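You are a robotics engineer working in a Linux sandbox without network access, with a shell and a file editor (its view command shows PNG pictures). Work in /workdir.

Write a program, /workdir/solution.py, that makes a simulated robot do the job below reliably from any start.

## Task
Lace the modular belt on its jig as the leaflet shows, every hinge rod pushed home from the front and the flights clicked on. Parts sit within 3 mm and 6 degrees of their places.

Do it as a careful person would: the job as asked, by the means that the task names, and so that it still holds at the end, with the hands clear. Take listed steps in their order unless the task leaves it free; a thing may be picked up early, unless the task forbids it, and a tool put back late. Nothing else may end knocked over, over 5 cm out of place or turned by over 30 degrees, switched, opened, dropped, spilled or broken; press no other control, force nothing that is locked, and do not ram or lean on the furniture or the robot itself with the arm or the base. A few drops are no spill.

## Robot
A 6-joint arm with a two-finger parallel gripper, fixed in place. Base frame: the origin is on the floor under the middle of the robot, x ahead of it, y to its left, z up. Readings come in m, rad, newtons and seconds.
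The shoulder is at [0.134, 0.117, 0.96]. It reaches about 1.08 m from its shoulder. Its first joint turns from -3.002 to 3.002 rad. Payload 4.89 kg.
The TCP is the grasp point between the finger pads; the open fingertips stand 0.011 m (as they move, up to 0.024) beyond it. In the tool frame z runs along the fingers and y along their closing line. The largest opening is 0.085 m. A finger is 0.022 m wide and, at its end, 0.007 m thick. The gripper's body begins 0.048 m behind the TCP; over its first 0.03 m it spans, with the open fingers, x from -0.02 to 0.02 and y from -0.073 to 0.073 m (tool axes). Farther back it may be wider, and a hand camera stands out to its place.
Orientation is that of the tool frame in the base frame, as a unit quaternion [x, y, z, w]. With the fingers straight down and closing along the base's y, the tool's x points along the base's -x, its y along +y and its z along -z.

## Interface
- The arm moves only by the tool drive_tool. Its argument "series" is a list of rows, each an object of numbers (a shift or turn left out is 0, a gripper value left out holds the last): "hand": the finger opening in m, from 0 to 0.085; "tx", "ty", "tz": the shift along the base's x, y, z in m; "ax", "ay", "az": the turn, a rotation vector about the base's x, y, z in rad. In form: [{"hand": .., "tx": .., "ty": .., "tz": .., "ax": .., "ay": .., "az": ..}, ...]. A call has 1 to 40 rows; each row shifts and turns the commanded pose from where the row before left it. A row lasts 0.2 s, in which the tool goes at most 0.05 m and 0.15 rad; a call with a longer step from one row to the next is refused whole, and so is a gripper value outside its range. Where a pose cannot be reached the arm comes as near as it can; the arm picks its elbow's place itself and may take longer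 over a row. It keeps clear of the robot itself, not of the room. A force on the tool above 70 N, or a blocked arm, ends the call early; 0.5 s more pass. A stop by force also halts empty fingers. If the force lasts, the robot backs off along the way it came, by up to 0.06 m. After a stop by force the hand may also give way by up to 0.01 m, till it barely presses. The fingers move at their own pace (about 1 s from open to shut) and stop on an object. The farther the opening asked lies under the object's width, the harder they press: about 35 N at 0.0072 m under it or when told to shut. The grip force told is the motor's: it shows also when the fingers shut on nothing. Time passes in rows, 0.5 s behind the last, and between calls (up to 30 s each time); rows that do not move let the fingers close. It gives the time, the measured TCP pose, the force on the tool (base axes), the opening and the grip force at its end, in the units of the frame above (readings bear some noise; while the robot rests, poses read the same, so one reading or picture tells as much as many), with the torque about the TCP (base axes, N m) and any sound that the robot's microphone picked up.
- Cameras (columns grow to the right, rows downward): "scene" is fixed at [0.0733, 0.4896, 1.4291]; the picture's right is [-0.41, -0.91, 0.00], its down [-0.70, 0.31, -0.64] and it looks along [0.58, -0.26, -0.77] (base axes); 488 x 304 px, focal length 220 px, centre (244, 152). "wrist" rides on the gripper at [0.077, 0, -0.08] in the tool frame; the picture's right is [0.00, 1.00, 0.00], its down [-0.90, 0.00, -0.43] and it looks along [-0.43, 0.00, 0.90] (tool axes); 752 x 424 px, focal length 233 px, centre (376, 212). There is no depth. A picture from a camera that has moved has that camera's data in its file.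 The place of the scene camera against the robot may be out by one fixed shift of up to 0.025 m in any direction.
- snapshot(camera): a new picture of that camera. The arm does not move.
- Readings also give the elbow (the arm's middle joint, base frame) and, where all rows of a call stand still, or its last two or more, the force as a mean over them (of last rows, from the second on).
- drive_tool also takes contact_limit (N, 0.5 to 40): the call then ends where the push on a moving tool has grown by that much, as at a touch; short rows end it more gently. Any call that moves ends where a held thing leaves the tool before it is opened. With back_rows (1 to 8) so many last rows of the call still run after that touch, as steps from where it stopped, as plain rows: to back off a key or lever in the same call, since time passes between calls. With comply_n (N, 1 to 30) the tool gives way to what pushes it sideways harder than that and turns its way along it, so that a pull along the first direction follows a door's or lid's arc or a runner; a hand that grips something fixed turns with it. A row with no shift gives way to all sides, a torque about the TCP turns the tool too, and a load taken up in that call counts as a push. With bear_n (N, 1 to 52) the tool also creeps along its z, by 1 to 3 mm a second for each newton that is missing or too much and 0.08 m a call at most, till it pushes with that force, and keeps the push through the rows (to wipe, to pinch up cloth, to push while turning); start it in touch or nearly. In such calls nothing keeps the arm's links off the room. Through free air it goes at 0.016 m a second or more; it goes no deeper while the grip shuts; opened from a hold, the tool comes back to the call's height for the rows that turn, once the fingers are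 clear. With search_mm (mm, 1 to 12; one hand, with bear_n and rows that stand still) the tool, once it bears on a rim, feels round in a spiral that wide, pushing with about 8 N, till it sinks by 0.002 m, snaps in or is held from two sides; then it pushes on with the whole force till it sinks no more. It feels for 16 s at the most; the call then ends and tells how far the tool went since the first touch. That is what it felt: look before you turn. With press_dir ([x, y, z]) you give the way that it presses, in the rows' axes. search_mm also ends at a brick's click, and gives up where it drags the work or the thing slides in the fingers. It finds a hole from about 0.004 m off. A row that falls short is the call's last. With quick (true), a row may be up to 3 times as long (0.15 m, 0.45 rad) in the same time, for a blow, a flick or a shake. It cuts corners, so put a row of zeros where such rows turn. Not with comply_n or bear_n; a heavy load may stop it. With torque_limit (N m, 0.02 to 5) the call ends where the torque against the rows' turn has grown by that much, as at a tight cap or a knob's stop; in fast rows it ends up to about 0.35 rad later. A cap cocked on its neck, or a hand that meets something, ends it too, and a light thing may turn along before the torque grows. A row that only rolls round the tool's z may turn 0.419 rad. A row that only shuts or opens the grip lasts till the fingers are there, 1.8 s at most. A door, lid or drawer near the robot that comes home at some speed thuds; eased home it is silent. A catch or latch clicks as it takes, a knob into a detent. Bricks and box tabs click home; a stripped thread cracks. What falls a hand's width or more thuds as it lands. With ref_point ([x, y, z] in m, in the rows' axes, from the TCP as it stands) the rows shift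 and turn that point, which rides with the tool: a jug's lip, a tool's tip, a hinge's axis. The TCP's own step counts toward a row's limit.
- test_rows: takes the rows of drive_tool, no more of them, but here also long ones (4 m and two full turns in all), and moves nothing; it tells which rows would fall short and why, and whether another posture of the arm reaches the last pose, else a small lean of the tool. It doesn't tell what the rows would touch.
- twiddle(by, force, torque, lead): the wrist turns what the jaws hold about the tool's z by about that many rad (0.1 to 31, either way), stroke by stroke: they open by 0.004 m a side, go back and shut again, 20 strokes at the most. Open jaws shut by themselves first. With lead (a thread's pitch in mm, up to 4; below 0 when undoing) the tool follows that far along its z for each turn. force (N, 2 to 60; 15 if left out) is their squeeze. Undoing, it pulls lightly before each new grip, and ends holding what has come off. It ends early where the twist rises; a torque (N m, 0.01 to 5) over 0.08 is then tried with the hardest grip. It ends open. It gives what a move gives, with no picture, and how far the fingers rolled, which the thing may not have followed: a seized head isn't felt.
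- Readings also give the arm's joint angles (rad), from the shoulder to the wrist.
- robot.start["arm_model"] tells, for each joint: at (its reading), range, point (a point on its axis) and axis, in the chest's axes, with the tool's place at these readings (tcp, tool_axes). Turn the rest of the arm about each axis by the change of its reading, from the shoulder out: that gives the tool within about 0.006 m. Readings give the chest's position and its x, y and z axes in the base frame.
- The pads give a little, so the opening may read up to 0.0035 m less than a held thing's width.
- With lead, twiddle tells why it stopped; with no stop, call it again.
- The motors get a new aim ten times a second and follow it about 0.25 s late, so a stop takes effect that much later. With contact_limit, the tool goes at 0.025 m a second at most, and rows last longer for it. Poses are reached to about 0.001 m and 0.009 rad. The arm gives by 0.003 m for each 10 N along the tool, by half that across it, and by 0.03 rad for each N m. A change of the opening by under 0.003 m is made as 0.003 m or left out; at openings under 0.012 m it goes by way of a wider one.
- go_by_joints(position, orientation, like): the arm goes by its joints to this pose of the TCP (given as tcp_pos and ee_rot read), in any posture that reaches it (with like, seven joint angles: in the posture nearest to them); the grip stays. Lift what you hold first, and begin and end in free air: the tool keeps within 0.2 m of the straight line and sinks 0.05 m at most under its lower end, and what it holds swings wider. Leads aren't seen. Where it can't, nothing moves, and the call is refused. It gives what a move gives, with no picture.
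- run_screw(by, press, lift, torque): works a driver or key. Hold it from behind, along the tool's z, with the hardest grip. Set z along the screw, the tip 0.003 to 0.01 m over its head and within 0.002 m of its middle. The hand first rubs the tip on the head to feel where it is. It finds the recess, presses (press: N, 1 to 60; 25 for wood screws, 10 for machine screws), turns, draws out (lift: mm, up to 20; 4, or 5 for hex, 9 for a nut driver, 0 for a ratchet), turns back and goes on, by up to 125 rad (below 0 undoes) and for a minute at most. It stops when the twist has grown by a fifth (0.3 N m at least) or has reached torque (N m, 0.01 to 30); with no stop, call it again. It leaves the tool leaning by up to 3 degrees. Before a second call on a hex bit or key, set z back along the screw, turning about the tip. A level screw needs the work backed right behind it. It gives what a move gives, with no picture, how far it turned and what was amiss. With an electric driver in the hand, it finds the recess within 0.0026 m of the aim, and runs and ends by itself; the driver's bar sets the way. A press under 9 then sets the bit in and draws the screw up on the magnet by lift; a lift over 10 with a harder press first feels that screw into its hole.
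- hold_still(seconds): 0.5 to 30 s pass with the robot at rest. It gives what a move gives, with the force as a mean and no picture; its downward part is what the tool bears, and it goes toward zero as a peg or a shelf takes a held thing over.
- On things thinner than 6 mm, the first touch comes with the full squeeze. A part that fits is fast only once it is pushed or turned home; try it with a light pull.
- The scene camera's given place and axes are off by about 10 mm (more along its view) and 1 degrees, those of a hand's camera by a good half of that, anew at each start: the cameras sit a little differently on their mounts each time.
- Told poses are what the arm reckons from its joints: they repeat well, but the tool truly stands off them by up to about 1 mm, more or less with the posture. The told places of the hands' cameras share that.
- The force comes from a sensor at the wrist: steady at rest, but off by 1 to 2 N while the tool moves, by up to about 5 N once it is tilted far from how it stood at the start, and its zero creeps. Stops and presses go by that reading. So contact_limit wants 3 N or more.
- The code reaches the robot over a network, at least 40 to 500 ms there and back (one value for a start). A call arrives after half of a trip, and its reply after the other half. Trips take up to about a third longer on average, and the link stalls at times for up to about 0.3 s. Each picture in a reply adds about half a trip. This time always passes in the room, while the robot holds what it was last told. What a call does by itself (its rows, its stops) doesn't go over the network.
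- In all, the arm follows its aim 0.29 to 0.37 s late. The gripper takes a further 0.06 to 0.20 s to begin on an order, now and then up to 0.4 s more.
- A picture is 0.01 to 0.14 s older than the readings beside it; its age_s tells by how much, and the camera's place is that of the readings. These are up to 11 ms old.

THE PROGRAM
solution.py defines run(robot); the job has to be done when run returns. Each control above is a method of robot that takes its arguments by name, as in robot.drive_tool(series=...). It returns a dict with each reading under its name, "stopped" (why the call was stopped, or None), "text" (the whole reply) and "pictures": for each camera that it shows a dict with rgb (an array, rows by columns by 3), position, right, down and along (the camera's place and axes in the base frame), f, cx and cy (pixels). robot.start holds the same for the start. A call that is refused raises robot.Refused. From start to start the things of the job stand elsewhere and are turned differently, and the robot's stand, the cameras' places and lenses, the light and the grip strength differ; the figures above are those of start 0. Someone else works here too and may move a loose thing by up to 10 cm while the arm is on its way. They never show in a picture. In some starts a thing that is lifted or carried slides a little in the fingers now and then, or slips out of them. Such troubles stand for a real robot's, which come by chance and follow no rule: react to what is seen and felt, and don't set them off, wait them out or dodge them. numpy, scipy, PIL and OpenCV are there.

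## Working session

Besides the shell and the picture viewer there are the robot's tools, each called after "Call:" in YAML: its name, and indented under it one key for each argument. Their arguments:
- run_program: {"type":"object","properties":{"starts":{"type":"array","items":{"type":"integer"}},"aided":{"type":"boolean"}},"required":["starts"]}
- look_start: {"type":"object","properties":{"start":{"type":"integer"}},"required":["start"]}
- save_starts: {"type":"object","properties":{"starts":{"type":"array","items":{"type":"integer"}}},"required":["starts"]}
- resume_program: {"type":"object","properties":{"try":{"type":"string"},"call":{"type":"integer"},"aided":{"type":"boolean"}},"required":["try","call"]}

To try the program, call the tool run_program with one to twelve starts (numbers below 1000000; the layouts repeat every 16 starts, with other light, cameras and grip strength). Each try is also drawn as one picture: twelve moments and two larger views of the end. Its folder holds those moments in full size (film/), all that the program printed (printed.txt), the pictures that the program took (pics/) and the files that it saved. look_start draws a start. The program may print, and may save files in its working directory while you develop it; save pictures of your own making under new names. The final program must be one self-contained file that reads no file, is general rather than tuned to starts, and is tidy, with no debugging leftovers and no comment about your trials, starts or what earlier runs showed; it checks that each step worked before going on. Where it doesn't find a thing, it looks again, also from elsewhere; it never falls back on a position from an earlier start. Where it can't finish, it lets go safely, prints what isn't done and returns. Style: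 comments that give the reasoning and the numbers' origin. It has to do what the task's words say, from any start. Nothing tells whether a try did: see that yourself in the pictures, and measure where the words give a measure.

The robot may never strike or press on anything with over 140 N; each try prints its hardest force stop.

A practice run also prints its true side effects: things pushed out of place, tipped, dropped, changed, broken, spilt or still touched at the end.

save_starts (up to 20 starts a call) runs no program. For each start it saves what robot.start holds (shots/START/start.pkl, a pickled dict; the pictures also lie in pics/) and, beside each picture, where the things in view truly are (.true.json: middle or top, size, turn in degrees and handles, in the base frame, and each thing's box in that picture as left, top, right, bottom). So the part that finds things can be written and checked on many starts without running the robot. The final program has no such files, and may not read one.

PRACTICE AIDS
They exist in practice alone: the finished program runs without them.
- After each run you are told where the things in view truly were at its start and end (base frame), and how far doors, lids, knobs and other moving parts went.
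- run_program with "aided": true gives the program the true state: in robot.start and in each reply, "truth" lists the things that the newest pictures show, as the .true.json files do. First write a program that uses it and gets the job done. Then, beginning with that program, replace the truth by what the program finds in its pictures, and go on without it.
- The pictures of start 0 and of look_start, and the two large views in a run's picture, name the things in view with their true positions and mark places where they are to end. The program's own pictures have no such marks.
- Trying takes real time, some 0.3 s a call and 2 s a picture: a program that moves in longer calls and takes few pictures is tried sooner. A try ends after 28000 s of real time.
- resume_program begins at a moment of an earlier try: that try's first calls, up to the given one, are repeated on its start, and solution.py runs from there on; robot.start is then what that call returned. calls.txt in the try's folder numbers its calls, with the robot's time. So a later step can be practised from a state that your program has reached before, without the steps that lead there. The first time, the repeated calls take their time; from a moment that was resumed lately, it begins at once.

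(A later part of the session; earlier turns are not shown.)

```bash
cd /workdir && cat src/a_models.py src/b_vision.py
```

```text
"""Lace the modular belt on its jig, as the leaflet shows.

The leaflet's steps: seven modules go on the jig's teeth, starting at the red comb, plain and
studded by turns, each with its two-knuckle side toward the comb; six rods go into the six
hinges from the front; three flights are clicked onto the studded modules.

Everything is located by fitting the outline of a solid model to the wrist camera's pictures.
The jig doubles as the target on which that camera's mount is calibrated. Parts are measured
again in the fingers before they are set, and each step is checked by sight and by touch.

Poses are 4 x 4 matrices in the base frame, lengths are metres. The parts' sizes are written
in mm; they were measured in close pictures, scaled by the 40 mm pitch on the jig's label.
"""
import itertools

import cv2
import numpy as np
from scipy.spatial.transform import Rotation

MM = 1e-3
DEG = np.pi / 180
UP = np.array([0.0, 0.0, 1.0])


class Trouble(Exception):
    """A step did not work out; the caller looks again and retries, or gives up."""


# ------------------------------------------------------------------------------ geometry

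def pose(shift=(0, 0, 0), turn=(0, 0, 0)):
    T = np.eye(4)
    T[:3, :3] = cv2.Rodrigues(np.array(turn, float))[0]
    T[:3, 3] = shift
    return T


def shift(x=0, y=0, z=0):
    """A pure shift, given in mm."""
    return pose(np.array([x, y, z]) * MM)


def turn(x=0, y=0, z=0):
    """A pure turn, given as a rotation vector in degrees."""
    return pose(turn=np.array([x, y, z]) * DEG)


def inv(T):
    back = np.eye(4)
    back[:3, :3] = T[:3, :3].T
    back[:3, 3] = -T[:3, :3].T @ T[:3, 3]
    return back


def apply(T, points):
    return np.asarray(points, float) @ T[:3, :3].T + T[:3, 3]


def rotvec(R):
    return Rotation.from_matrix(R[:3, :3]).as_rotvec()


def misfit(place, T):
    """How far T lies from a place, in that place's axes: (shift in mm, turn in degrees)."""
    between = inv(place) @ T
    return between[:3, 3] / MM, rotvec(between) / DEG


def within(place, T, mm, degrees):
    off, turned = misfit(place, T)
    return np.linalg.norm(off) <= mm and np.linalg.norm(turned) <= degrees


def bearing(vector):
    """The direction of a vector seen from above, in degrees."""
    return np.arctan2(vector[1], vector[0]) / DEG


def unit(vector):
    return vector / np.linalg.norm(vector)


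def ramp(value, low, high):
    return np.clip((value - low) / (high - low), 0, 1)


# -------------------------------------------------------------------------------- models

def box(x0, x1, y0, y1, z0, z1):
    return np.array(list(itertools.product((x0, x1), (y0, y1), (z0, z1))), float) * MM


def hull(*corner_sets):
    """A convex piece is just its corners; its outline is taken when it is drawn."""
    return np.vstack(corner_sets)


def lathe(profile, axis):
    """A round piece about the y or z axis, from (height, radius) pairs."""
    angles = np.arange(16) * np.pi / 8
    ring = np.array([[r * np.cos(a), r * np.sin(a), h] for h, r in profile for a in angles])
    return (ring if axis == "z" else ring[:, [0, 2, 1]]) * MM


def knuckle(side, y0, y1):
    """A hinge knuckle: 14 mm across, its bore half a pitch from the module's middle."""
    arc = [(20 + 7 * np.cos(a), 7 + 7 * np.sin(a)) for a in np.linspace(-90, 90, 13) * DEG]
    return np.array([[side * x, y, z] for x, z in arc + [(10, 0), (10, 14)]
                     for y in (y0, y1)]) * MM


class Shape:
    """A solid of one colour, made of convex pieces."""

    def __init__(self, name, colour, pieces):
        self.name, self.colour, self.pieces = name, colour, pieces
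        self.corners = np.vstack(pieces)
        self.low, self.high = self.corners.min(0), self.corners.max(0)
        self.middle = (self.low + self.high) / 2

    def resting(self, attitude, gap=0):
        """The pose with this attitude, centred over the origin, `gap` mm above z = 0."""
        x, y, _ = apply(attitude, self.middle)
        return pose([-x, -y, gap * MM - apply(attitude, self.corners)[:, 2].min()]) @ attitude


PITCH = 40          # mm, from the jig's label
BED_HEIGHT = 24     # mm from the bench top to the jig's bed
BENCH_GUESS = 0.74  # m, a usual bench height; only for the first search, the jig gives the rest

# Module: origin under its middle, x toward the three knuckles, y along the hinges.
_LINK = [box(-11.75, 11.75, -27.7, 27.7, 0, 14), knuckle(1, -5.2, 5.2),
         knuckle(1, 17.3, 27.7), knuckle(1, -17.3, -27.7),
         knuckle(-1, 6.45, 16.15), knuckle(-1, -6.45, -16.15)]
_STUD = lathe([(14, 2.9), (17.65, 2.9), (19.35, 1.75)], "z")
PLAIN = Shape("plain module", "blue", _LINK)
STUDDED = Shape("studded module", "white",
                _LINK + [apply(shift(y=y), _STUD) for y in (-18, 18)])
# Rod: origin under the head, y toward the point.
ROD = Shape("rod", "orange", [lathe([(-12.8, 4.6), (-11.8, 5.6), (-1, 5.6), (0, 4.6)], "y"),
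                              lathe([(-1, 2.8), (52, 2.8), (56.1, 1)], "y")])
# Flight: origin under its foot, y along it, z up the chamfered blade.
FLIGHT = Shape("flight", "green",
               [box(-9.85, 9.85, -27.7, 27.7, 0, 8.7),
                hull(box(-2.8, 2.8, -26.3, 26.3, 3, 35.6), box(-1.4, 1.4, -27.7, 27.7, 3, 35.6),
                     box(-1.4, 1.4, -26.3, 26.3, 3, 37))])

# Jig: origin on the bed at the middle tooth, x away from the red comb, y toward the back.
_TOOTH = hull(box(-5.6, 5.6, -9.6, 9.6, 0, 3.1), box(-3.1, 3.1, -6.9, 6.9, 3.1, 7))
TEETH = Shape("teeth", "spot", [apply(shift(x=k * PITCH), _TOOTH) for k in range(-3, 4)])
PLATE = Shape("plate", "not wood", [box(-185.2, 155, -40, 40, -23, -18)])
BED = Shape("bed", "white", [box(-173, 150, -23, 23, -18, 0)])
COMB = Shape("comb", "red", [box(-173, -137, -28, 28, 0, 14)])
COMB_TOP = np.array([-160, 0, 14]) * MM
BOLTS = [Shape("bolt", "dark", [box(x - 7, x + 7, y - 7, y + 7, -18, -11)])
         for x in (-177, 147) for y in (-32, 32)]
JIG = [TEETH, PLATE, BED, COMB] + BOLTS
# Leaflet: origin in the middle of its lower edge; z runs up the sheet, which leans back.
SHEET = Shape("leaflet", "white", [box(-212, 212, 0, 2, 0, 306)])
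SHEET_LEAN = turn(x=-30)
# For keeping clear of it: the sheet with 8 mm to spare, and its foot, in the bench's axes.
PLACARD = Shape("leaflet", "white", [box(-220, 220, -6, 10, 0, 314)])
FOOT = Shape("leaflet's foot", "white", [box(-220, 220, 0, 165, 0, 4)])
# The stretch of the rod rest under one rod, in that rod's frame.
CRADLE = Shape("rod rest", "dark", [box(-17, 17, 2, 52, -18.6, 1.5)])

# The ways in which each part comes to rest on the bench, the useful one first. A fallen flight
# lies on its foot's edge and its blade's tip, a rod on its head and its point.
RESTS = {
    PLAIN: [PLAIN.resting(turn())],
    STUDDED: [STUDDED.resting(turn())],
    FLIGHT: [FLIGHT.resting(turn()), FLIGHT.resting(turn(y=104))],
    ROD: [ROD.resting(turn(x=-3))],
}
PROPPED_FLIGHT = FLIGHT.resting(turn(y=90))  # fallen, with its blade on the jig's plate
CRADLED_ROD = ROD.resting(turn(), gap=13)    # in the rod rest

# The finished belt in the jig's frame, in the leaflet's order. A hinge lies half a pitch
# behind a module, 7 mm up; a rod is home when its head meets the 56 mm wide belt.
BELT = ([((PLAIN, STUDDED)[k % 2], shift(x=(k - 3) * PITCH)) for k in range(7)]
        + [(ROD, shift((k - 2.5) * PITCH, -28, 7)) for k in range(6)]
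        + [(FLIGHT, shift((k - 3) * PITCH, 0, 14)) for k in (1, 3, 5)])


def finger_length(opening):
    """How far the fingertips stand beyond the TCP (mm): they swing on an arc as they shut.

    The ends are the robot's data; the values between were felt on the bench top.
    """
    return float(np.interp(opening / MM, (11, 20, 40, 56, 70, 85), (24.3, 24, 22.7, 20, 16.5, 11)))


def hand_pieces(opening):
    """The fingers, their links and the palm in the tool frame, as the wrist camera sees them."""
    gap, tip = opening / MM / 2, finger_length(opening)
    side = [box(-11, 11, gap, gap + 7.5, tip - 38, tip),
            hull(box(-8, 8, gap + 7, gap + 13, tip - 5, tip - 4),
                 box(-8, 8, gap + 7, gap + 17, tip - 42, tip - 41)),
            hull(box(-14, 14, gap + 3, gap + 14, tip - 46, tip - 36),
                 box(-20, 20, gap + 2, gap + 14, tip - 58, tip - 57),
                 box(-20, 20, 6, 20, -76, -75)),
            hull(box(-14, 14, gap + 10, gap + 32, tip - 54, tip - 42),
                 box(-14, 14, 25, 50 + gap / 2, -76, -75))]
    return side + [piece * [1, -1, 1] for piece in side] + [box(-30, 30, -38, 38, -76, -62)]


# -------------------------------------------------------------------------------- vision

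# The colour maps below are ratios between channels, taken after the bench's pine has been
# scaled to this tone; that takes out brightness and colour cast.
PINE = np.array([210.0, 170.0, 115.0])


def pine_mask(rgb):
    hue, saturation, value = cv2.split(cv2.cvtColor(rgb, cv2.COLOR_RGB2HSV))
    return (hue > 10) & (hue < 25) & (saturation > 55) & (saturation < 170) & (value > 70)


def sample(image, pixels):
    """The image at fractional pixels, which are given as an array (rows, columns, 2)."""
    pixels = np.asarray(pixels, np.float32)
    return cv2.remap(image, pixels[..., 0], pixels[..., 1], cv2.INTER_CUBIC,
                     borderMode=cv2.BORDER_REPLICATE)


def paint(size, outlines):
    """A mask (rows, columns) that is 1 inside the convex hull of each set of pixels."""
    mask = np.zeros(size, np.uint8)
    for pixels in outlines:
        sixteenths = np.round(np.clip(pixels, -4000, 4000) * 16).astype(np.int32)
        cv2.fillConvexPoly(mask, cv2.convexHull(sixteenths), 1, cv2.LINE_8, 4)
    return mask


def grow(mask, pixels):
    return cv2.dilate(mask, cv2.getStructuringElement(cv2.MORPH_ELLIPSE, (2 * pixels + 1,) * 2))


class View:
    """One picture, with the pose of the camera that took it."""

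    def __init__(self, picture, mount=np.eye(4)):
        raw = np.ascontiguousarray(picture["rgb"], np.uint8)
        self.pine = pine_mask(raw)
        gain = PINE / np.median(raw[self.pine], 0) if self.pine.mean() > 0.02 else 1
        self.rgb = (raw * gain).astype(np.float32)
        self.size = raw.shape[:2]
        self.focal = picture["f"]
        self.centre = np.array([picture["cx"], picture["cy"]]) - 0.5
        axes = np.stack([picture["right"], picture["down"], picture["along"]], 1)
        self.told = pose(picture["position"], rotvec(axes))
        self.camera = self.told @ mount
        self.blocked = np.zeros(self.size, np.uint8)
        self.maps = {}

    def colour(self, name):
        """A map from 0 to 1 of how surely each pixel has this colour.

        Each ramp spans the gap between a part's own ratio and that of its nearest
        look-alike: the jig's steel for blue, the floor for green, shaded pine for orange.
        """
        if name not in self.maps:
            r, g, b = cv2.split(self.rgb + 4)
            rules = {
                "blue": lambda: ramp((b - r) / (b + r), 0.2, 0.42),
                "green": lambda: ramp((g - np.maximum(r, b)) / (g + np.maximum(r, b)), 0.06, 0.2),
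                "orange": lambda: ramp((r - g) / (r + g), 0.18, 0.28) * ramp(g / b, 1.1, 1.4),
                "red": lambda: ramp((r - g) / (r + g), 0.2, 0.4) * ramp(g / b, 1.7, 1.3),
                "not wood": lambda: ramp(b / r, 0.62, 0.85),
                "white": lambda: (self.colour("not wood") * ramp(g, 60, 110)
                                  * ramp(np.maximum(b, g) / r, 1.7, 1.4)),
                "dark": lambda: ramp(g, 120, 70),
                # Darker than its surroundings, however the steel bed happens to shine.
                "spot": lambda: ramp(g / cv2.morphologyEx(g, cv2.MORPH_CLOSE, np.ones((41, 41))),
                                     0.85, 0.55),
            }
            self.maps[name] = rules[name]().astype(np.float32)
        return self.maps[name]

    def lens(self, seen):
        """Pixels of points given in the camera's frame."""
        return seen[..., :2] / np.maximum(seen[..., 2:], 5 * MM) * self.focal + self.centre

    def pixels(self, points):
        return self.lens(apply(inv(self.camera), points))

    def on_level(self, pixels, height):
        """Where the rays through these pixels meet a level plane."""
        slopes = (np.asarray(pixels, float) - self.centre) / self.focal
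        rays = np.concatenate([slopes, np.ones_like(slopes[..., :1])], -1) @ self.camera[:3, :3].T
        eye = self.camera[:3, 3]
        return eye + rays * (height - eye[2]) / np.minimum(rays[..., 2:], -1e-3)

    def cover(self, pieces):
        """The mask of convex pieces given in the base frame."""
        seen = [apply(inv(self.camera), piece) for piece in pieces]
        return paint(self.size, [self.lens(s) for s in seen if s[:, 2].max() > 0.02])

    def inside(self, pixels, margin=0):
        return ((pixels >= margin) & (pixels <= np.array(self.size[::-1]) - 1 - margin)).all(-1)


def placed(shape, T):
    return [apply(T, piece) for piece in shape.pieces]


def outline(view, to_camera, shape, blocked):
    """Points along a shape's visible outline: (model points, pixels, outward normals)."""
    rims = []
    for piece in shape.pieces:
        seen = apply(to_camera, piece)
        if seen[:, 2].min() > 0.02:
            pixels = view.lens(seen)
            order = cv2.convexHull(pixels.astype(np.float32), returnPoints=False)[:, 0]
            sides = np.roll(pixels[order], -1, 0) - pixels[order]
            lengths = np.linalg.norm(sides, axis=1) + 1e-9
            normals = sides[:, ::-1] * [1, -1] / lengths[:, None]
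            rims.append((piece[order], seen[order, 2], pixels[order], sides, lengths, normals))
    found = [np.zeros((0, 7))]
    for rim in rims:
        corners, depths, starts, sides, lengths, normals = rim
        marks = np.r_[0, np.cumsum(lengths)]
        along = np.arange(1, marks[-1], max(1.5, marks[-1] / 250))
        i = np.searchsorted(marks, along) - 1
        j = (i + 1) % len(corners)
        share = (along - marks[i]) / lengths[i]
        pixels = starts[i] + sides[i] * share[:, None]
        keep = view.inside(pixels, 4)
        # Blur rounds sharp corners off, and where two pieces meet there is no outline.
        for mark in marks[:-1][(normals * np.roll(normals, 1, 0)).sum(1) < 0.7]:
            keep &= abs((along - mark + marks[-1] / 2) % marks[-1] - marks[-1] / 2) > 1.2
        for other in rims:
            if other is not rim:
                beyond = (pixels + 1.5 * normals[i]) @ other[5].T - (other[2] * other[5]).sum(1)
                keep &= beyond.max(1) > 0.5
        share = (share * depths[i] / (share * depths[i] + (1 - share) * depths[j]))[:, None]
        found.append(np.c_[corners[i] * (1 - share) + corners[j] * share, pixels, normals[i]][keep])
    found = np.vstack(found)
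    column, row = np.round(found[:, 3:5]).astype(int).T
    found = found[blocked[row, column] == 0]
    return found[:, :3], found[:, 3:5], found[:, 5:]


def find_edges(view, colour, pixels, normals, reach):
    """How far along each normal the picture's edge lies (pixels), and whether there is one.

    The edge is the steepest change in the picture at which the part's colour ends.
    """
    steps = np.arange(-reach - 2.5, reach + 2.6, 0.5)
    lines = pixels[:, None] + normals[:, None] * steps[:, None]
    across = (normals[:, ::-1] * [-0.7, 0.7])[:, None]
    profile = sum(sample(view.rgb, lines + k * across) for k in (-1, 0, 1)) / 3
    likeness = sample(view.colour(colour), lines)
    slope = np.linalg.norm(profile[:, 2:] - profile[:, :-2], axis=2)
    before, here, after = slope[:, 2:-4], slope[:, 3:-3], slope[:, 4:-2]
    ends = np.clip(likeness[:, :-8] - likeness[:, 8:], 0, 1)
    steps = steps[4:-4]
    merit = here * ends * ((here > before) & (here >= after) & (ends > 0.25) & (here > 5))
    best = np.arange(len(pixels)), (merit * np.exp(-0.5 * (steps / (reach + 0.5)) ** 2)).argmax(1)
    bend = np.minimum(before[best] - 2 * here[best] + after[best], -1e-6)
    fine = np.clip((before[best] - after[best]) / (2 * bend), -0.5, 0.5)
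    return steps[best[1]] + 0.5 * fine, merit[best] > 0


class Fit:
    """Fits a pose so that a model's outline falls on the edges of one or more pictures.

    `layers` lists (view, shape, mask of hidden pixels). The pose may move from `guess` along
    and about the axes of `frame`; `spread` gives the expected size of these six moves (mm and
    degrees) and `mount_spread` that of the camera's on its mount. A last unknown takes up
    the fraction of a pixel by which blur fattens or thins every outline.
    """
    NOISE = 0.5  # pixels; more than one edge's own scatter, since neighbours err together

    def __init__(self, layers, guess, frame, spread, reaches=(5, 4, 3, 2, 2, 1.5),
                 mount_spread=(0,) * 6, start=(0,) * 6):
        self.guess, self.frame = guess, frame
        self.scale = np.r_[spread, mount_spread, 0.3]
        free = np.flatnonzero(self.scale)
        x = np.r_[start, np.zeros(7)]
        self.support = self.count = 0
        for reach in reaches:
            edges, total = self._edges(x, layers, reach)
            if sum(len(edge[1]) for edge in edges) < 8:
                self.support = 0
                break
            for _ in range(3):
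                errors = self._errors(x, edges)
                slopes = np.stack([self._errors(x + 0.01 * np.eye(13)[k], edges) - errors
                                   for k in free], 1) * 100 / self.NOISE
                weighted = slopes.T / (1 + (errors / (0.3 * reach)) ** 2)
                prior = self.scale[free] ** -2.0
                x[free] -= np.linalg.solve(weighted @ slopes + np.diag(prior),
                                           weighted @ errors / self.NOISE + prior * x[free])
            self.count = int((abs(self._errors(x, edges)) < 0.8).sum())
            self.support = self.count / total
        self.moved = x[:6]
        self.pose, self.mount = self._poses(x)

    def _poses(self, x):
        moved = self.frame @ pose(x[:3] * MM, x[3:6] * DEG) @ inv(self.frame) @ self.guess
        return moved, pose(x[6:9] * MM, x[9:12] * DEG)

    def _edges(self, x, layers, reach):
        T, mount = self._poses(x)
        edges, total = [], 0
        for view, shape, hidden in layers:
            points, pixels, normals = outline(view, inv(view.camera @ mount) @ T, shape, hidden)
            if len(points):
                off, good = find_edges(view, shape.colour, pixels, normals, reach)
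                edges.append((view, points[good], normals[good],
                              ((pixels * normals).sum(1) + off)[good]))
                total += len(points)
        return edges, total

    def _errors(self, x, edges):
        T, mount = self._poses(x)
        return np.concatenate([
            (view.lens(apply(inv(view.camera @ mount) @ T, points)) * normals).sum(1) + x[12] - at
            for view, points, normals, at in edges])


def agreement(view, shape, T, hidden):
    """How well a part's colour fills its silhouette and stops there.

    Gives the share that is filled, the share of a rim round it that has the colour too, and
    the share of the silhouette that is in view at all.
    """
    pixels = view.pixels(apply(T, shape.corners))
    body = view.cover(placed(shape, T))
    rim = grow(body, 4) - grow(body, 1)
    likeness = view.colour(shape.colour)
    seen, seen_rim = (body > 0) & (hidden == 0), (rim > 0) & (hidden == 0)
    if seen.sum() < 20 or not seen_rim.any():
        return 0.0, 1.0, 0.0
    return (likeness[seen].mean(), likeness[seen_rim].mean(),
            seen.sum() / body.sum() * view.inside(pixels).mean())


def match_silhouettes(view, shape, signs, window, guesses):
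    """Slides each guess's silhouette over a window of the picture.

    `signs` is +1 on the part's colour, -1 off it and 0 where the picture is hidden. Gives
    (score, pose) for each guess, the best first.
    """
    zoom = min(1.0, 36 / np.ptp(view.pixels(apply(guesses[0], shape.corners)), axis=0).max())
    corner = np.array(window[:2], float)
    warp = np.c_[np.eye(2) * zoom, -corner * zoom]
    patch = cv2.warpAffine(signs, warp, tuple(np.ceil((window[2:] - corner) * zoom).astype(int)))
    results = []
    for T in guesses:
        pieces = [view.pixels(piece) * zoom for piece in placed(shape, T)]
        low = np.vstack(pieces).min(0) - 3
        size = np.ceil(np.vstack(pieces).max(0) - low + 4).astype(int)[::-1]
        if (size > patch.shape).any():
            continue
        body = paint(size, [piece - low for piece in pieces])
        kernel = 2.0 * body - grow(body, 2)
        scores = cv2.matchTemplate(patch, kernel.astype(np.float32), cv2.TM_CCORR)
        _, best, _, at = cv2.minMaxLoc(scores)
        middle = apply(T, shape.middle)
        moved = view.on_level(view.pixels(middle) + corner + (np.array(at) - low) / zoom, middle[2])
        results.append((best / abs(kernel).sum(), pose(moved - middle) @ T))
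    return sorted(results, key=lambda result: -result[0])


def settle(view, shape, guess, hidden, spread=(20, 20, 0.5, 0.5, 0.5, 20)):
    """Fits a part that rests on something level: it is free to slide and turn, little more."""
    return Fit([(view, shape, hidden)], guess, pose(apply(guess, shape.middle)), spread)


def merit(view, shape, fit, hidden):
    """From 0 to 1: how surely the picture shows this part at the fitted pose."""
    filled, spilt, visible = agreement(view, shape, fit.pose, hidden)
    return (filled - spilt) * (0.4 + 0.6 * fit.support) * ramp(visible, 0.45, 0.7)


def find_parts(view, shape, bench, hidden, wanted):
    """All parts of one shape that rest on the bench where `wanted(point)`: [(merit, pose)]."""
    likeness = view.colour(shape.colour) * (hidden == 0)
    signs = ((2 * likeness - 1) * (hidden == 0)).astype(np.float32)
    count, labels, blobs, middles = cv2.connectedComponentsWithStats(
        (likeness > 0.5).astype(np.uint8))
    found = []
    for label in sorted(range(1, count), key=lambda label: -blobs[label, 4]):
        left, top, width, height, area = blobs[label]
        spot = view.on_level(middles[label], bench + 10 * MM) - 10 * MM * UP
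        if area < 20 or not wanted(spot):
            continue
        body = view.cover(placed(shape, pose(spot) @ RESTS[shape][0]))
        if not 0.25 * body.sum() < area < 6 * body.sum():
            continue
        pad = 0.6 * np.ptp(view.pixels(spot + shape.corners), axis=0).max() + 6
        window = np.array([left - pad, top - pad, left + width + pad, top + height + pad])
        rests = RESTS[shape] + [PROPPED_FLIGHT] * (shape is FLIGHT)
        if shape is ROD:
            # A rod's size hardly tells its height, but the grey of the rest round it does.
            blob = (labels == label).astype(np.uint8)
            around = (grow(blob, 7) > grow(blob, 2)) & (hidden == 0)
            if view.colour("not wood")[around].sum() > around.sum() / 4:
                rests = [CRADLED_ROD]
        # A thin rod misses its silhouette sooner than a broad part does, when turned.
        guesses = [pose(spot) @ turn(z=yaw) @ rest for rest in rests
                   for yaw in range(0, 360, 6 if shape is ROD else 10)]
        # One blob may be two parts that touch in the picture.
        for _ in range(1 + (area > 1.4 * body.sum())):
            fits, tried = [], []
            for score, T in match_silhouettes(view, shape, signs, window, guesses):
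                if score < 0.35 or len(tried) == 4:
                    break
                if not any(within(other, T, 6, 13) for other in tried):
                    tried.append(T)
                    fit = settle(view, shape, T, hidden)
                    fits.append((merit(view, shape, fit, hidden), fit.pose))
            best = max(fits, key=lambda result: result[0], default=(0, None))
            if best[0] < 0.45:
                break
            found.append(best)
            signs[grow(view.cover(placed(shape, best[1])), 1) > 0] = -0.5
    return found


def best_probed(view, probes, spots, yaws):
    """The level pose at which sets of probe points fall best on their colours: (score, pose).

    `probes` lists (points, colour, sign); the score runs from 0 to 1.
    """
    best = (0.0, None)
    for yaw in yaws:
        scores = np.zeros(len(spots))
        for points, colour, sign in probes:
            pixels = view.pixels(spots[:, None] + apply(turn(z=yaw), points))
            seen = view.inside(pixels)
            column, row = np.moveaxis(np.round(pixels * seen[..., None]).astype(int), -1, 0)
            seen &= view.blocked[row, column] == 0
            values = 0.5 + sign * (view.colour(colour)[row, column] - 0.5)
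            scores += np.where(seen, values, 0.4).mean(1) / len(probes)
        if scores.max() > best[0]:
            best = scores.max(), pose(spots[scores.argmax()]) @ turn(z=yaw)
    return best


def grid(xs, ys, zs):
    return np.array(list(itertools.product(xs, ys, zs)), float) * MM


def jig_layers(view, jig, others=()):
    """The outlines that locate the jig: its teeth on the bed and its plate on the bench."""
    def hidden(shapes):
        pieces = [piece for shape in shapes for piece in placed(shape, jig)]
        return view.blocked | grow(view.cover(pieces + list(others)), 3)
    return [(view, TEETH, hidden([COMB])), (view, PLATE, hidden([COMB, BED] + BOLTS))]


def spot_jig(view, combs, yaws):
    """The jig's pose, or None, given some places for the top of its comb and some yaws."""
    teeth = np.arange(-3, 4) * PITCH
    probes = [(grid(teeth, (-3, 0, 3), [5]), "spot", 1),
              (grid(teeth + PITCH / 2, (-14, 0, 14), [0]), "white", 1),
              (grid(teeth, (-34, 34), [-18]), "dark", 1),
              (grid((-167, -160), (-20, 0, 20), [14]), "red", 1),
              (hull(grid(teeth, (-50, 50), [-24]), grid([168], (-20, 0, 20), [-24])),
               "not wood", -1)]
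    probes = [(points - COMB_TOP, colour, sign) for points, colour, sign in probes]
    score, T = best_probed(view, probes, combs, yaws)
    if score < 0.62:
        return None
    T = T @ pose(-COMB_TOP)
    fit = Fit(jig_layers(view, T), T, T, (20, 20, 20, 0, 0, 5), (6, 5, 4, 3, 2, 2))
    return fit.pose if fit.support > 0.5 else None


def find_jig(view):
    """The jig's pose from one picture, or None. Each red patch is tried as its comb."""
    _, _, blobs, middles = cv2.connectedComponentsWithStats(
        (view.colour("red") > 0.4).astype(np.uint8))
    middles = middles[1:][np.argsort(-blobs[1:, 4])[:8]]
    near = range(-15, 16, 5)
    for rise in (0, -0.03, 0.03, -0.06, 0.06) if len(middles) else ():
        level = BENCH_GUESS + rise + BED_HEIGHT * MM + COMB_TOP[2]
        combs = (view.on_level(middles, level)[:, None] + grid(near, near, [0])).reshape(-1, 3)
        jig = spot_jig(view, combs, range(0, 360, 2))
        if jig is not None:
            return jig
    return None


def find_leaflet(view, jig):
    """The leaflet's pose, or None. It stands behind the jig, facing about the same way."""
    along, rise = np.linspace(-195, 195, 9), np.linspace(15, 150, 4)
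    probes = [(apply(SHEET_LEAN, grid(along, [0], [12])), "white", 1),
              (apply(SHEET_LEAN, grid((-200, 200), [0], rise)), "white", 1),
              (grid(along, [-14], [0]), "white", -1),
              (apply(SHEET_LEAN, grid((-230, 230), [0], rise)), "white", -1)]
    spots = apply(jig, grid(range(-300, 301, 12), range(80, 501, 12), [-BED_HEIGHT]))
    score, T = best_probed(view, probes, spots, bearing(jig[:, 0]) + np.arange(-39, 40, 3))
    if score < 0.7:
        return None
    return Fit([(view, SHEET, view.blocked)], T @ SHEET_LEAN, T, (15, 15, 0, 1, 0, 3)).pose
```

```bash
cd /workdir && cat src/c_arm.py
```

```text
# ----------------------------------------------------------------------------------- arm

# The arm's build, read off its joint model: the first joint's axis at shoulder height, the
# upper arm and forearm less a reserve at the elbow, and the wrist's three offsets.
SHOULDER = np.array([0.06, 0, 0.96])
STRETCH, SIDESTEP, WRIST, HAND = 0.811, 0.134, 0.1, 0.242
ROLL_LIMIT = 172 * DEG  # the last joint stops at 175 degrees
WIDE = 85 * MM


def hand_down(position, heading, tilt=0):
    """The tool pointing down, its camera looking toward `heading` (degrees).

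    A positive tilt swings the fingers forward and so brings the camera lower.
    """
    return pose(position) @ turn(z=heading) @ turn(y=180 - tilt)


def raised(T, mm):
    return shift(z=mm) @ T


class Posture:
    """How the arm stands, elbow up, when its tool is at T."""

    def __init__(self, T):
        self.tool = T
        along = T[:3, 2]
        wrist = T[:3, 3] - HAND * along
        out = wrist - SHOULDER
        radius = max(np.hypot(*out[:2]), SIDESTEP)
        left = turn(z=bearing(out) - np.arcsin(SIDESTEP / radius) / DEG)[:3, 1]
        axis = unit(np.cross(along, left))
        self.unrolled = np.stack([-axis, np.cross(axis, along), along], 1)
        self.roll = np.arctan2(*(T[:3, 0] @ self.unrolled)[1::-1])
        self.joints = wrist - np.array([0 * axis, WRIST * axis, WRIST * axis + SIDESTEP * left])
        # Close in, the forearm folds onto the robot; a tool along `left` is a singularity.
        self.possible = (radius > 0.3 and np.linalg.norm(self.joints[2] - SHOULDER) < STRETCH
                         and abs(self.roll) < ROLL_LIMIT and abs(along @ left) < 0.95)

    def balls(self):
        """The wrist's housings and the forearm's end as (x, y, z, radius), drawn generously."""
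        forearm = self.joints[2] + 0.1 * unit(SHOULDER - self.joints[2])
        cap = self.joints[0] - 0.02 * self.tool[:3, 2]
        return np.c_[np.vstack([self.joints, forearm, cap]), np.full(5, 0.065)]


def hand_balls(opening):
    """The hand as (x, y, z, radius) in the tool frame.

    The fingers are points on their surface, since they must go within millimetres of things.
    """
    gap, tip = opening / MM / 2, finger_length(opening)
    side = np.vstack([
        np.c_[grid(np.linspace(-11, 11, 6), (gap, gap + 7.5), tip - np.r_[0:40:6]), np.zeros(84)],
        np.c_[grid((-8, 0, 8), [gap + 13], tip - np.r_[5:40:10]), np.zeros(12)],
        np.array([[0, gap + 16, tip - 48, 18], [0, 55, -60, 24]]) * MM])
    body = [[0, 0, z, 46] for z in (-90, -125, -160, -195)]
    camera = [[82, y, -92, 24] for y in (-30, 0, 30)] + [[50, 0, -105, 24]]
    return np.vstack([side, side * [1, -1, 1, 1], np.array(body + camera) * MM])


def part_balls(shape, T):
    """Points on the edges and faces of the box round a part, at radius zero."""
    points = np.array(list(itertools.product(*np.linspace(shape.low, shape.high, 4).T)))
    return np.c_[apply(T, points), np.zeros(len(points))]


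class Obstacles:
    """A level floor and the boxes round the pieces of some solids, given as (shape, pose)."""

    def __init__(self, floor, solids):
        self.floor = floor
        boxes = [(inv(T), piece.min(0), piece.max(0)) for shape, T in solids
                 for piece in shape.pieces]
        self.turns = np.array([back[:3, :3].T for back, _, _ in boxes]).reshape(-1, 3, 3)
        self.shifts = np.array([back[:3, 3] - (low + high) / 2
                                for back, low, high in boxes]).reshape(-1, 1, 3)
        self.halves = np.array([(high - low) / 2 for _, low, high in boxes]).reshape(-1, 1, 3)

    def gap(self, balls):
        """The least distance (mm) from these balls to any obstacle."""
        beyond = abs(balls[:, :3] @ self.turns + self.shifts) - self.halves
        distances = np.linalg.norm(np.maximum(beyond, 0), axis=2) + np.minimum(beyond.max(2), 0)
        return (np.vstack([distances, balls[:, 2] - self.floor]) - balls[:, 3]).min() / MM

    def room(self, T, balls):
        """The gap left by the wrist and by balls that ride on the tool at T, if T is in reach."""
        posture = Posture(T)
        if not posture.possible:
            return -np.inf
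        return self.gap(np.vstack([posture.balls(), np.c_[apply(T, balls[:, :3]), balls[:, 3]]]))


def glide(start, goal):
    """Poses from start to goal, the TCP going straight and the last joint turning evenly.

    The shortest turn of the tool will not do: it often leads through that joint's stop.
    """
    first, last = Posture(start).roll, Posture(goal).roll
    off, _ = misfit(start, goal)
    count = 1 + int(max(np.linalg.norm(off) / 35, abs(last - first) / 0.12,
                        np.linalg.norm(goal[:3, 2] - start[:3, 2]) / 0.12))
    poses = []
    for share in np.arange(1, count) / count:
        T = start + share * (goal - start)
        T[:3, 2] = unit(T[:3, 2])
        T[:3, :3] = Posture(T).unrolled
        poses.append(T @ pose(turn=(0, 0, first + share * (last - first))))
    return poses + [goal]


def plan_route(start, goal, obstacles, balls, margin=12):
    """The lowest clear way from start to goal, as legs of poses, or None.

    A part that is carried low comes to no harm if it slips out. Where the direct way is
    barred, the route rises, and then also draws in toward the robot, away from the leaflet.
    """
    def via(T, height, inward):
        outward = unit((T[:3, 3] - SHOULDER) * [1, 1, 0])
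        return pose((height - T[2, 3]) * UP - inward * MM * outward) @ T

    leaving, arriving = (obstacles.room(T, balls) for T in (start, goal))
    if arriving < 0:
        return None
    needs = min(margin, leaving - 1), margin, min(margin, arriving - 1)
    detours = itertools.product((0, 15, 40, 70, 120, 190), (0, 60, 130, 220))
    for rise, inward in sorted(detours, key=lambda detour: 2 * detour[0] + detour[1]):
        height = max(start[2, 3], goal[2, 3]) + rise * MM
        corners = [start, via(start, height, inward), via(goal, height, inward), goal]
        legs = [glide(a, b) for a, b in zip(corners, corners[1:])]
        if all(obstacles.room(T, balls) >= need for leg, need in zip(legs, needs) for T in leg):
            return legs
    return None


def rows_between(start, goal, pace=45):
    """Rows of drive_tool for a straight move, each of at most `pace` mm and 0.14 rad."""
    step = np.r_[goal[:3, 3] - start[:3, 3], rotvec(goal @ inv(start))]
    count = 1 + int(max(np.linalg.norm(step[:3]) / MM / pace, np.linalg.norm(step[3:]) / 0.14))
    return [dict(zip(("tx", "ty", "tz", "ax", "ay", "az"), (step / count).tolist()))] * count


class Arm:
    """The robot's moves, each reckoned from its latest reading."""
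    REST = [{"tz": 0.0}] * 2  # two still rows outlast the 0.37 s by which the arm lags

    def __init__(self, robot):
        self.robot = robot
        self.reading = robot.start
        self.snaps = 0  # how often the microphone has heard something snap home

    @property
    def pose(self):
        return pose(self.reading["tcp_pos"], Rotation.from_quat(self.reading["ee_rot"]).as_rotvec())

    @property
    def width(self):
        return self.reading["grip_width"]

    def drive(self, rows, **options):
        """Runs the rows; False if something stopped them."""
        for first in range(0, len(rows), 40):
            self.reading = self.robot.drive_tool(series=rows[first:first + 40], **options)
            self.snaps += any(word in str(self.reading.get("heard")) for word in ("snap", "click"))
            if "left the tool" in self.reading["text"]:
                raise Trouble("a part slipped out of the fingers")
            if self.reading["stopped"]:
                return False
        return True

    def follow(self, legs):
        rows, here = [], self.pose
        for leg in legs:
            if not within(here, leg[-1], 0.5, 0.5):
                for T in leg:
                    rows += rows_between(here, T)
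                    here = T
                rows += self.REST
        if not self.drive(rows) or not within(here, self.pose, 8, 4):
            raise Trouble("the arm was held up on its way")

    def move(self, goal, tolerance=2.0):
        """Goes straight to the goal through free air, correcting till within so many mm.

        The joints' dead band is about half a millimetre, so finer aims are not always met.
        """
        for _ in range(3):
            if within(goal, self.pose, tolerance, 0.5):
                return
            if not self.drive(rows_between(self.pose, goal, 20) + self.REST):
                raise Trouble("the arm was held up on its way")

    def feel(self, goal, newtons, pace):
        """Goes straight toward the goal until something pushes back with so many newtons.

        The arm is left slack. Gives how far it ended short of the goal (mm).
        """
        way = unit(goal[:3, 3] - self.pose[:3, 3])
        stopped = not self.drive(rows_between(self.pose, goal, pace), contact_limit=newtons)
        short = (goal[:3, 3] - self.pose[:3, 3]) @ way / MM
        if not stopped and short > 2:
            self.drive(rows_between(goal, self.pose) + self.REST)
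        return short

    def search(self, way, newtons):
        """Feels round for a hole within 3 mm, pushes into it, and leaves the arm slack."""
        self.drive(self.REST, bear_n=newtons, search_mm=3, press_dir=way.tolist())
        # The arm gives by at least 0.15 mm for each newton.
        for _ in range(3):
            force = np.array(self.reading["force"])
            if np.linalg.norm(force) > 4:
                self.drive(rows_between(pose(), pose(0.15 * MM * force)) + self.REST)

    def grip(self, opening):
        if abs(opening - self.width) > 3 * MM:
            self.drive([{"hand": float(opening)}] + self.REST)
```

```bash
cd /workdir && cat src/d_cell.py
```

```text
# --------------------------------------------------------------------- knowing the bench

HEADROOM = 33  # mm; with a route's margin the hand passes over a standing flight it hasn't seen


class Part:
    def __init__(self, shape, T, quality=1.0):
        self.shape, self.pose, self.quality = shape, T, quality

    @property
    def middle(self):
        return apply(self.pose, self.shape.middle)

    @property
    def upright(self):
        return self.shape is ROD or self.pose[2, 2] > 0.9


class Cell:
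    """The arm, its camera, and what they have found out about the bench."""

    def __init__(self, robot):
        self.robot, self.arm = robot, Arm(robot)
        self.mount = np.eye(4)  # the wrist camera's true pose, from its told one
        self.jig = self.leaflet = None
        self.loose = []    # parts that lie about
        self.cradles = []  # poses of the rod rest's stretches
        self.belt = set()  # the entries of BELT that are in place
        self.ground = []   # points that are known to lie on the bench
        self.held = None   # the part in the fingers, with its pose in the tool frame

    @property
    def level(self):
        """The height of the bench top."""
        return BENCH_GUESS if self.jig is None else self.jig[2, 3] - BED_HEIGHT * MM

    def place(self, index):
        return self.jig @ BELT[index][1]

    def fixtures(self):
        """The jig, the belt so far and the leaflet, as (shape, pose)."""
        solids = [] if self.jig is None else [(shape, self.jig) for shape in JIG]
        if self.leaflet is not None:
            solids += [(PLACARD, self.leaflet), (FOOT, self.leaflet @ inv(SHEET_LEAN))]
        return solids + [(BELT[index][0], self.place(index)) for index in self.belt]

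    def obstacles(self, without=None, headroom=0):
        solids = self.fixtures() + [(CRADLE, T) for T in self.cradles]
        solids += [(part.shape, part.pose) for part in self.loose if part is not without]
        return Obstacles(self.level + headroom * MM, solids)

    def route(self, goal):
        balls = hand_balls(self.arm.width)
        if self.held:
            balls = np.vstack([balls, part_balls(self.held.shape, self.held.pose)])
        return plan_route(self.arm.pose, goal, self.obstacles(headroom=HEADROOM), balls)

    def travel(self, goal):
        legs = self.route(goal)
        if legs is None:
            raise Trouble("there is no clear way for the arm")
        self.arm.follow(legs)

    def look(self, slack=3):
        """A new wrist picture, with the hand masked out and `slack` pixels round it."""
        view = View(self.robot.snapshot(camera="wrist")["pictures"]["wrist"], self.mount)
        hand = [apply(self.arm.pose, piece) for piece in hand_pieces(self.arm.width)]
        view.blocked = grow(view.cover(hand), slack)
        return view

    def views(self, stations, slack=3):
        """Yields a picture from each of these tool poses that the arm can get to."""
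        for station in stations:
            legs = self.route(station)
            if legs:
                self.arm.follow(legs)
                yield self.look(slack)

    def station(self, x, y, z, heading=90, tilt=0):
        """A tool pose in the jig's frame (mm and degrees); heading 90 looks to the back."""
        return self.jig @ hand_down(np.array([x, y, z]) * MM, heading, tilt)

    def survey(self):
        """Finds the jig and the leaflet, and calibrates the camera's mount."""
        self.arm.grip(WIDE)
        # Uncalibrated, the camera may see its own fingers 14 pixels from where they belong.
        self.jig = first_found(find_jig(view) for view in self.views(self.overviews(), 14))
        if self.jig is None:
            raise Trouble("the jig is nowhere to be seen")
        self.locate_leaflet(14)
        self.calibrate()
        self.locate_leaflet()
        self.ground = [*apply(self.jig, PLATE.corners),
                       *apply(self.leaflet, grid((-212, 212), [0], [0]))]

    def overviews(self):
        """Poses from which to seek the jig: first toward the bench's wood, then all round.

        They keep to the robot's side of the bench, above the height of the leaflet.
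        """
        scene = View(self.robot.start["pictures"]["scene"])
        wood = scene.on_level(np.argwhere(scene.pine)[:, ::-1], BENCH_GUESS) - SHOULDER
        wood = wood[np.hypot(*wood[:, :2].T) < 1.1]
        ahead = bearing(np.median(wood, 0)) if len(wood) else 0
        for tilt, aside in itertools.product((25, 10), (0, 25, -25, 60, -60, 100, -100)):
            spot = apply(turn(z=ahead + aside), [0.45, 0, 0.1]) + SHOULDER
            yield hand_down(spot, ahead + aside, tilt)

    def locate_leaflet(self, slack=3):
        """The leaflet is the one tall thing within the arm's reach."""
        stations = [self.station(x, -90, 220, tilt=35) for x in (0, -120, 120)]
        seen = first_found(find_leaflet(view, self.jig) for view in self.views(stations, slack))
        if seen is None and self.leaflet is None:
            raise Trouble("the leaflet is nowhere to be seen")
        self.leaflet = self.leaflet if seen is None else seen

    def calibrate(self):
        """Fits the jig's pose and the camera's mount to close pictures from several sides.

        Turning the hand shows the mount's sideways errors, tilting it the one along the tool.
        """
        stations = [self.station(*station) for station in (
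            (0, 0, 130, 90), (0, -10, 80, 90, 25), (-40, 0, 80, 180), (-20, 0, 80, 180, -25),
            (0, 20, 80, 90, -25), (20, 0, 80, 0, -25), (40, 0, 80, 0))]
        near = range(-21, 22, 3)
        combs = apply(self.jig, COMB_TOP) + grid(near, near, range(-15, 16, 5))
        yaws = bearing(self.jig[:, 0]) + np.arange(-3, 4)
        sights = [(view, spot_jig(view, combs, yaws)) for view in self.views(stations, 14)]
        sights = [(view, jig) for view, jig in sights if jig is not None]
        if len(sights) < 4:
            raise Trouble("the jig was seen from too few sides to calibrate the camera")
        # First the mount's shift alone: each sight of the jig is off by it, turned as the
        # camera was. That brings all outlines near enough their edges for one joint fit.
        slopes = np.vstack([np.c_[np.eye(3), -view.camera[:3, :3]] for view, _ in sights])
        offsets = np.concatenate([jig[:3, 3] - self.jig[:3, 3] for _, jig in sights])
        moved = np.linalg.lstsq(np.vstack([slopes, 0.1 * np.eye(6)]), np.r_[offsets, np.zeros(6)],
                                rcond=None)[0]
        guess = pose(self.jig[:3, 3] + moved[:3]) @ turn(z=bearing(sights[0][1][:, 0]))
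        for view, _ in sights:
            view.camera = view.camera @ pose(moved[3:])
        fit = Fit([layer for view, _ in sights for layer in jig_layers(view, guess)], guess, guess,
                  (10, 10, 10, 0.1, 0.1, 2), (6, 5, 4, 3, 2, 2, 1.5), (8, 8, 8, 1, 1, 1))
        if fit.support < 0.5:
            raise Trouble("the pictures of the jig do not agree")
        self.jig, self.mount = fit.pose, self.mount @ pose(moved[3:]) @ fit.mount

    def hidden(self, view):
        """The pixels in which no loose part can be told: the hand's and the fixtures'."""
        pieces = [piece for shape, T in self.fixtures() if shape is not PLATE
                  for piece in placed(shape, T)]
        return view.blocked | grow(view.cover(pieces), 2)

    def missing(self, shape):
        """How many parts of this shape the belt still lacks."""
        return sum(BELT[index][0] is shape for index in range(len(BELT)) if index not in self.belt)

    def note_parts(self, view, shapes):
        """Adds the parts in this picture to the loose ones; the clearer sight of each counts."""
        def wanted(spot):
            # Farther off than 50 degrees from straight down, the next station sees it better.
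            off = spot - view.camera[:3, 3]
            return np.hypot(*off[:2]) < -1.2 * off[2] and np.linalg.norm(spot - SHOULDER) < 1.15

        hidden = self.hidden(view)
        for shape in shapes:
            for quality, T in find_parts(view, shape, self.level, hidden, wanted):
                part = Part(shape, T, quality)
                twins = [other for other in self.loose if other.shape is shape
                         and np.linalg.norm(other.middle - part.middle) < 22 * MM]
                if all(other.quality < quality for other in twins):
                    self.loose = [other for other in self.loose if other not in twins] + [part]

    def take_stock(self):
        """Looks the bench over, outward from the jig, until all missing parts have been seen."""
        def best(shape):
            parts = [part for part in self.loose if part.shape is shape]
            return sorted(parts, key=lambda part: -part.quality)[:self.missing(shape)]

        self.arm.grip(WIDE)
        self.loose = []
        shapes = [shape for shape in RESTS if self.missing(shape)]
        stations = [self.station(*station) for station in (
            (0, -50, 150), (260, -60, 140), (240, 120, 150, 90, 15), (0, 110, 150, 90, 15),
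            (-280, -30, 150), (-260, 120, 150, 90, 25), (-450, 0, 150, 130, 15),
            (400, -130, 130), (130, 40, 110), (-140, 40, 110), (-140, -150, 150))]
        for view in self.views(stations):
            self.note_parts(view, shapes)
            if all(sum(part.quality > 0.6 for part in best(shape)) == self.missing(shape)
                   for shape in shapes):
                break
        self.loose = [part for shape in shapes for part in best(shape)]
        self.ground += [part.middle for part in self.loose if part.quality > 0.7]
        self.cradles += [part.pose for part in self.loose if part.shape is ROD
                         and part.middle[2] > self.level + 12 * MM]

    def inspect(self, part):
        """Measures a loose part afresh from where the hand is; it may have been moved."""
        view = self.look()
        hidden = self.hidden(view)
        fit = settle(view, part.shape, part.pose, hidden)
        sights = [(merit(view, part.shape, fit, hidden), fit.pose)]
        sights += find_parts(view, part.shape, self.level, hidden,
                             lambda spot: np.hypot(*(spot - part.middle)[:2]) < 20 * MM)
        part.quality, part.pose = max(sights, key=lambda sight: sight[0])
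        if part.quality < 0.6:
            raise Trouble(f"a {part.shape.name} is no longer where it was")


def first_found(results):
    return next((result for result in results if result is not None), None)
```

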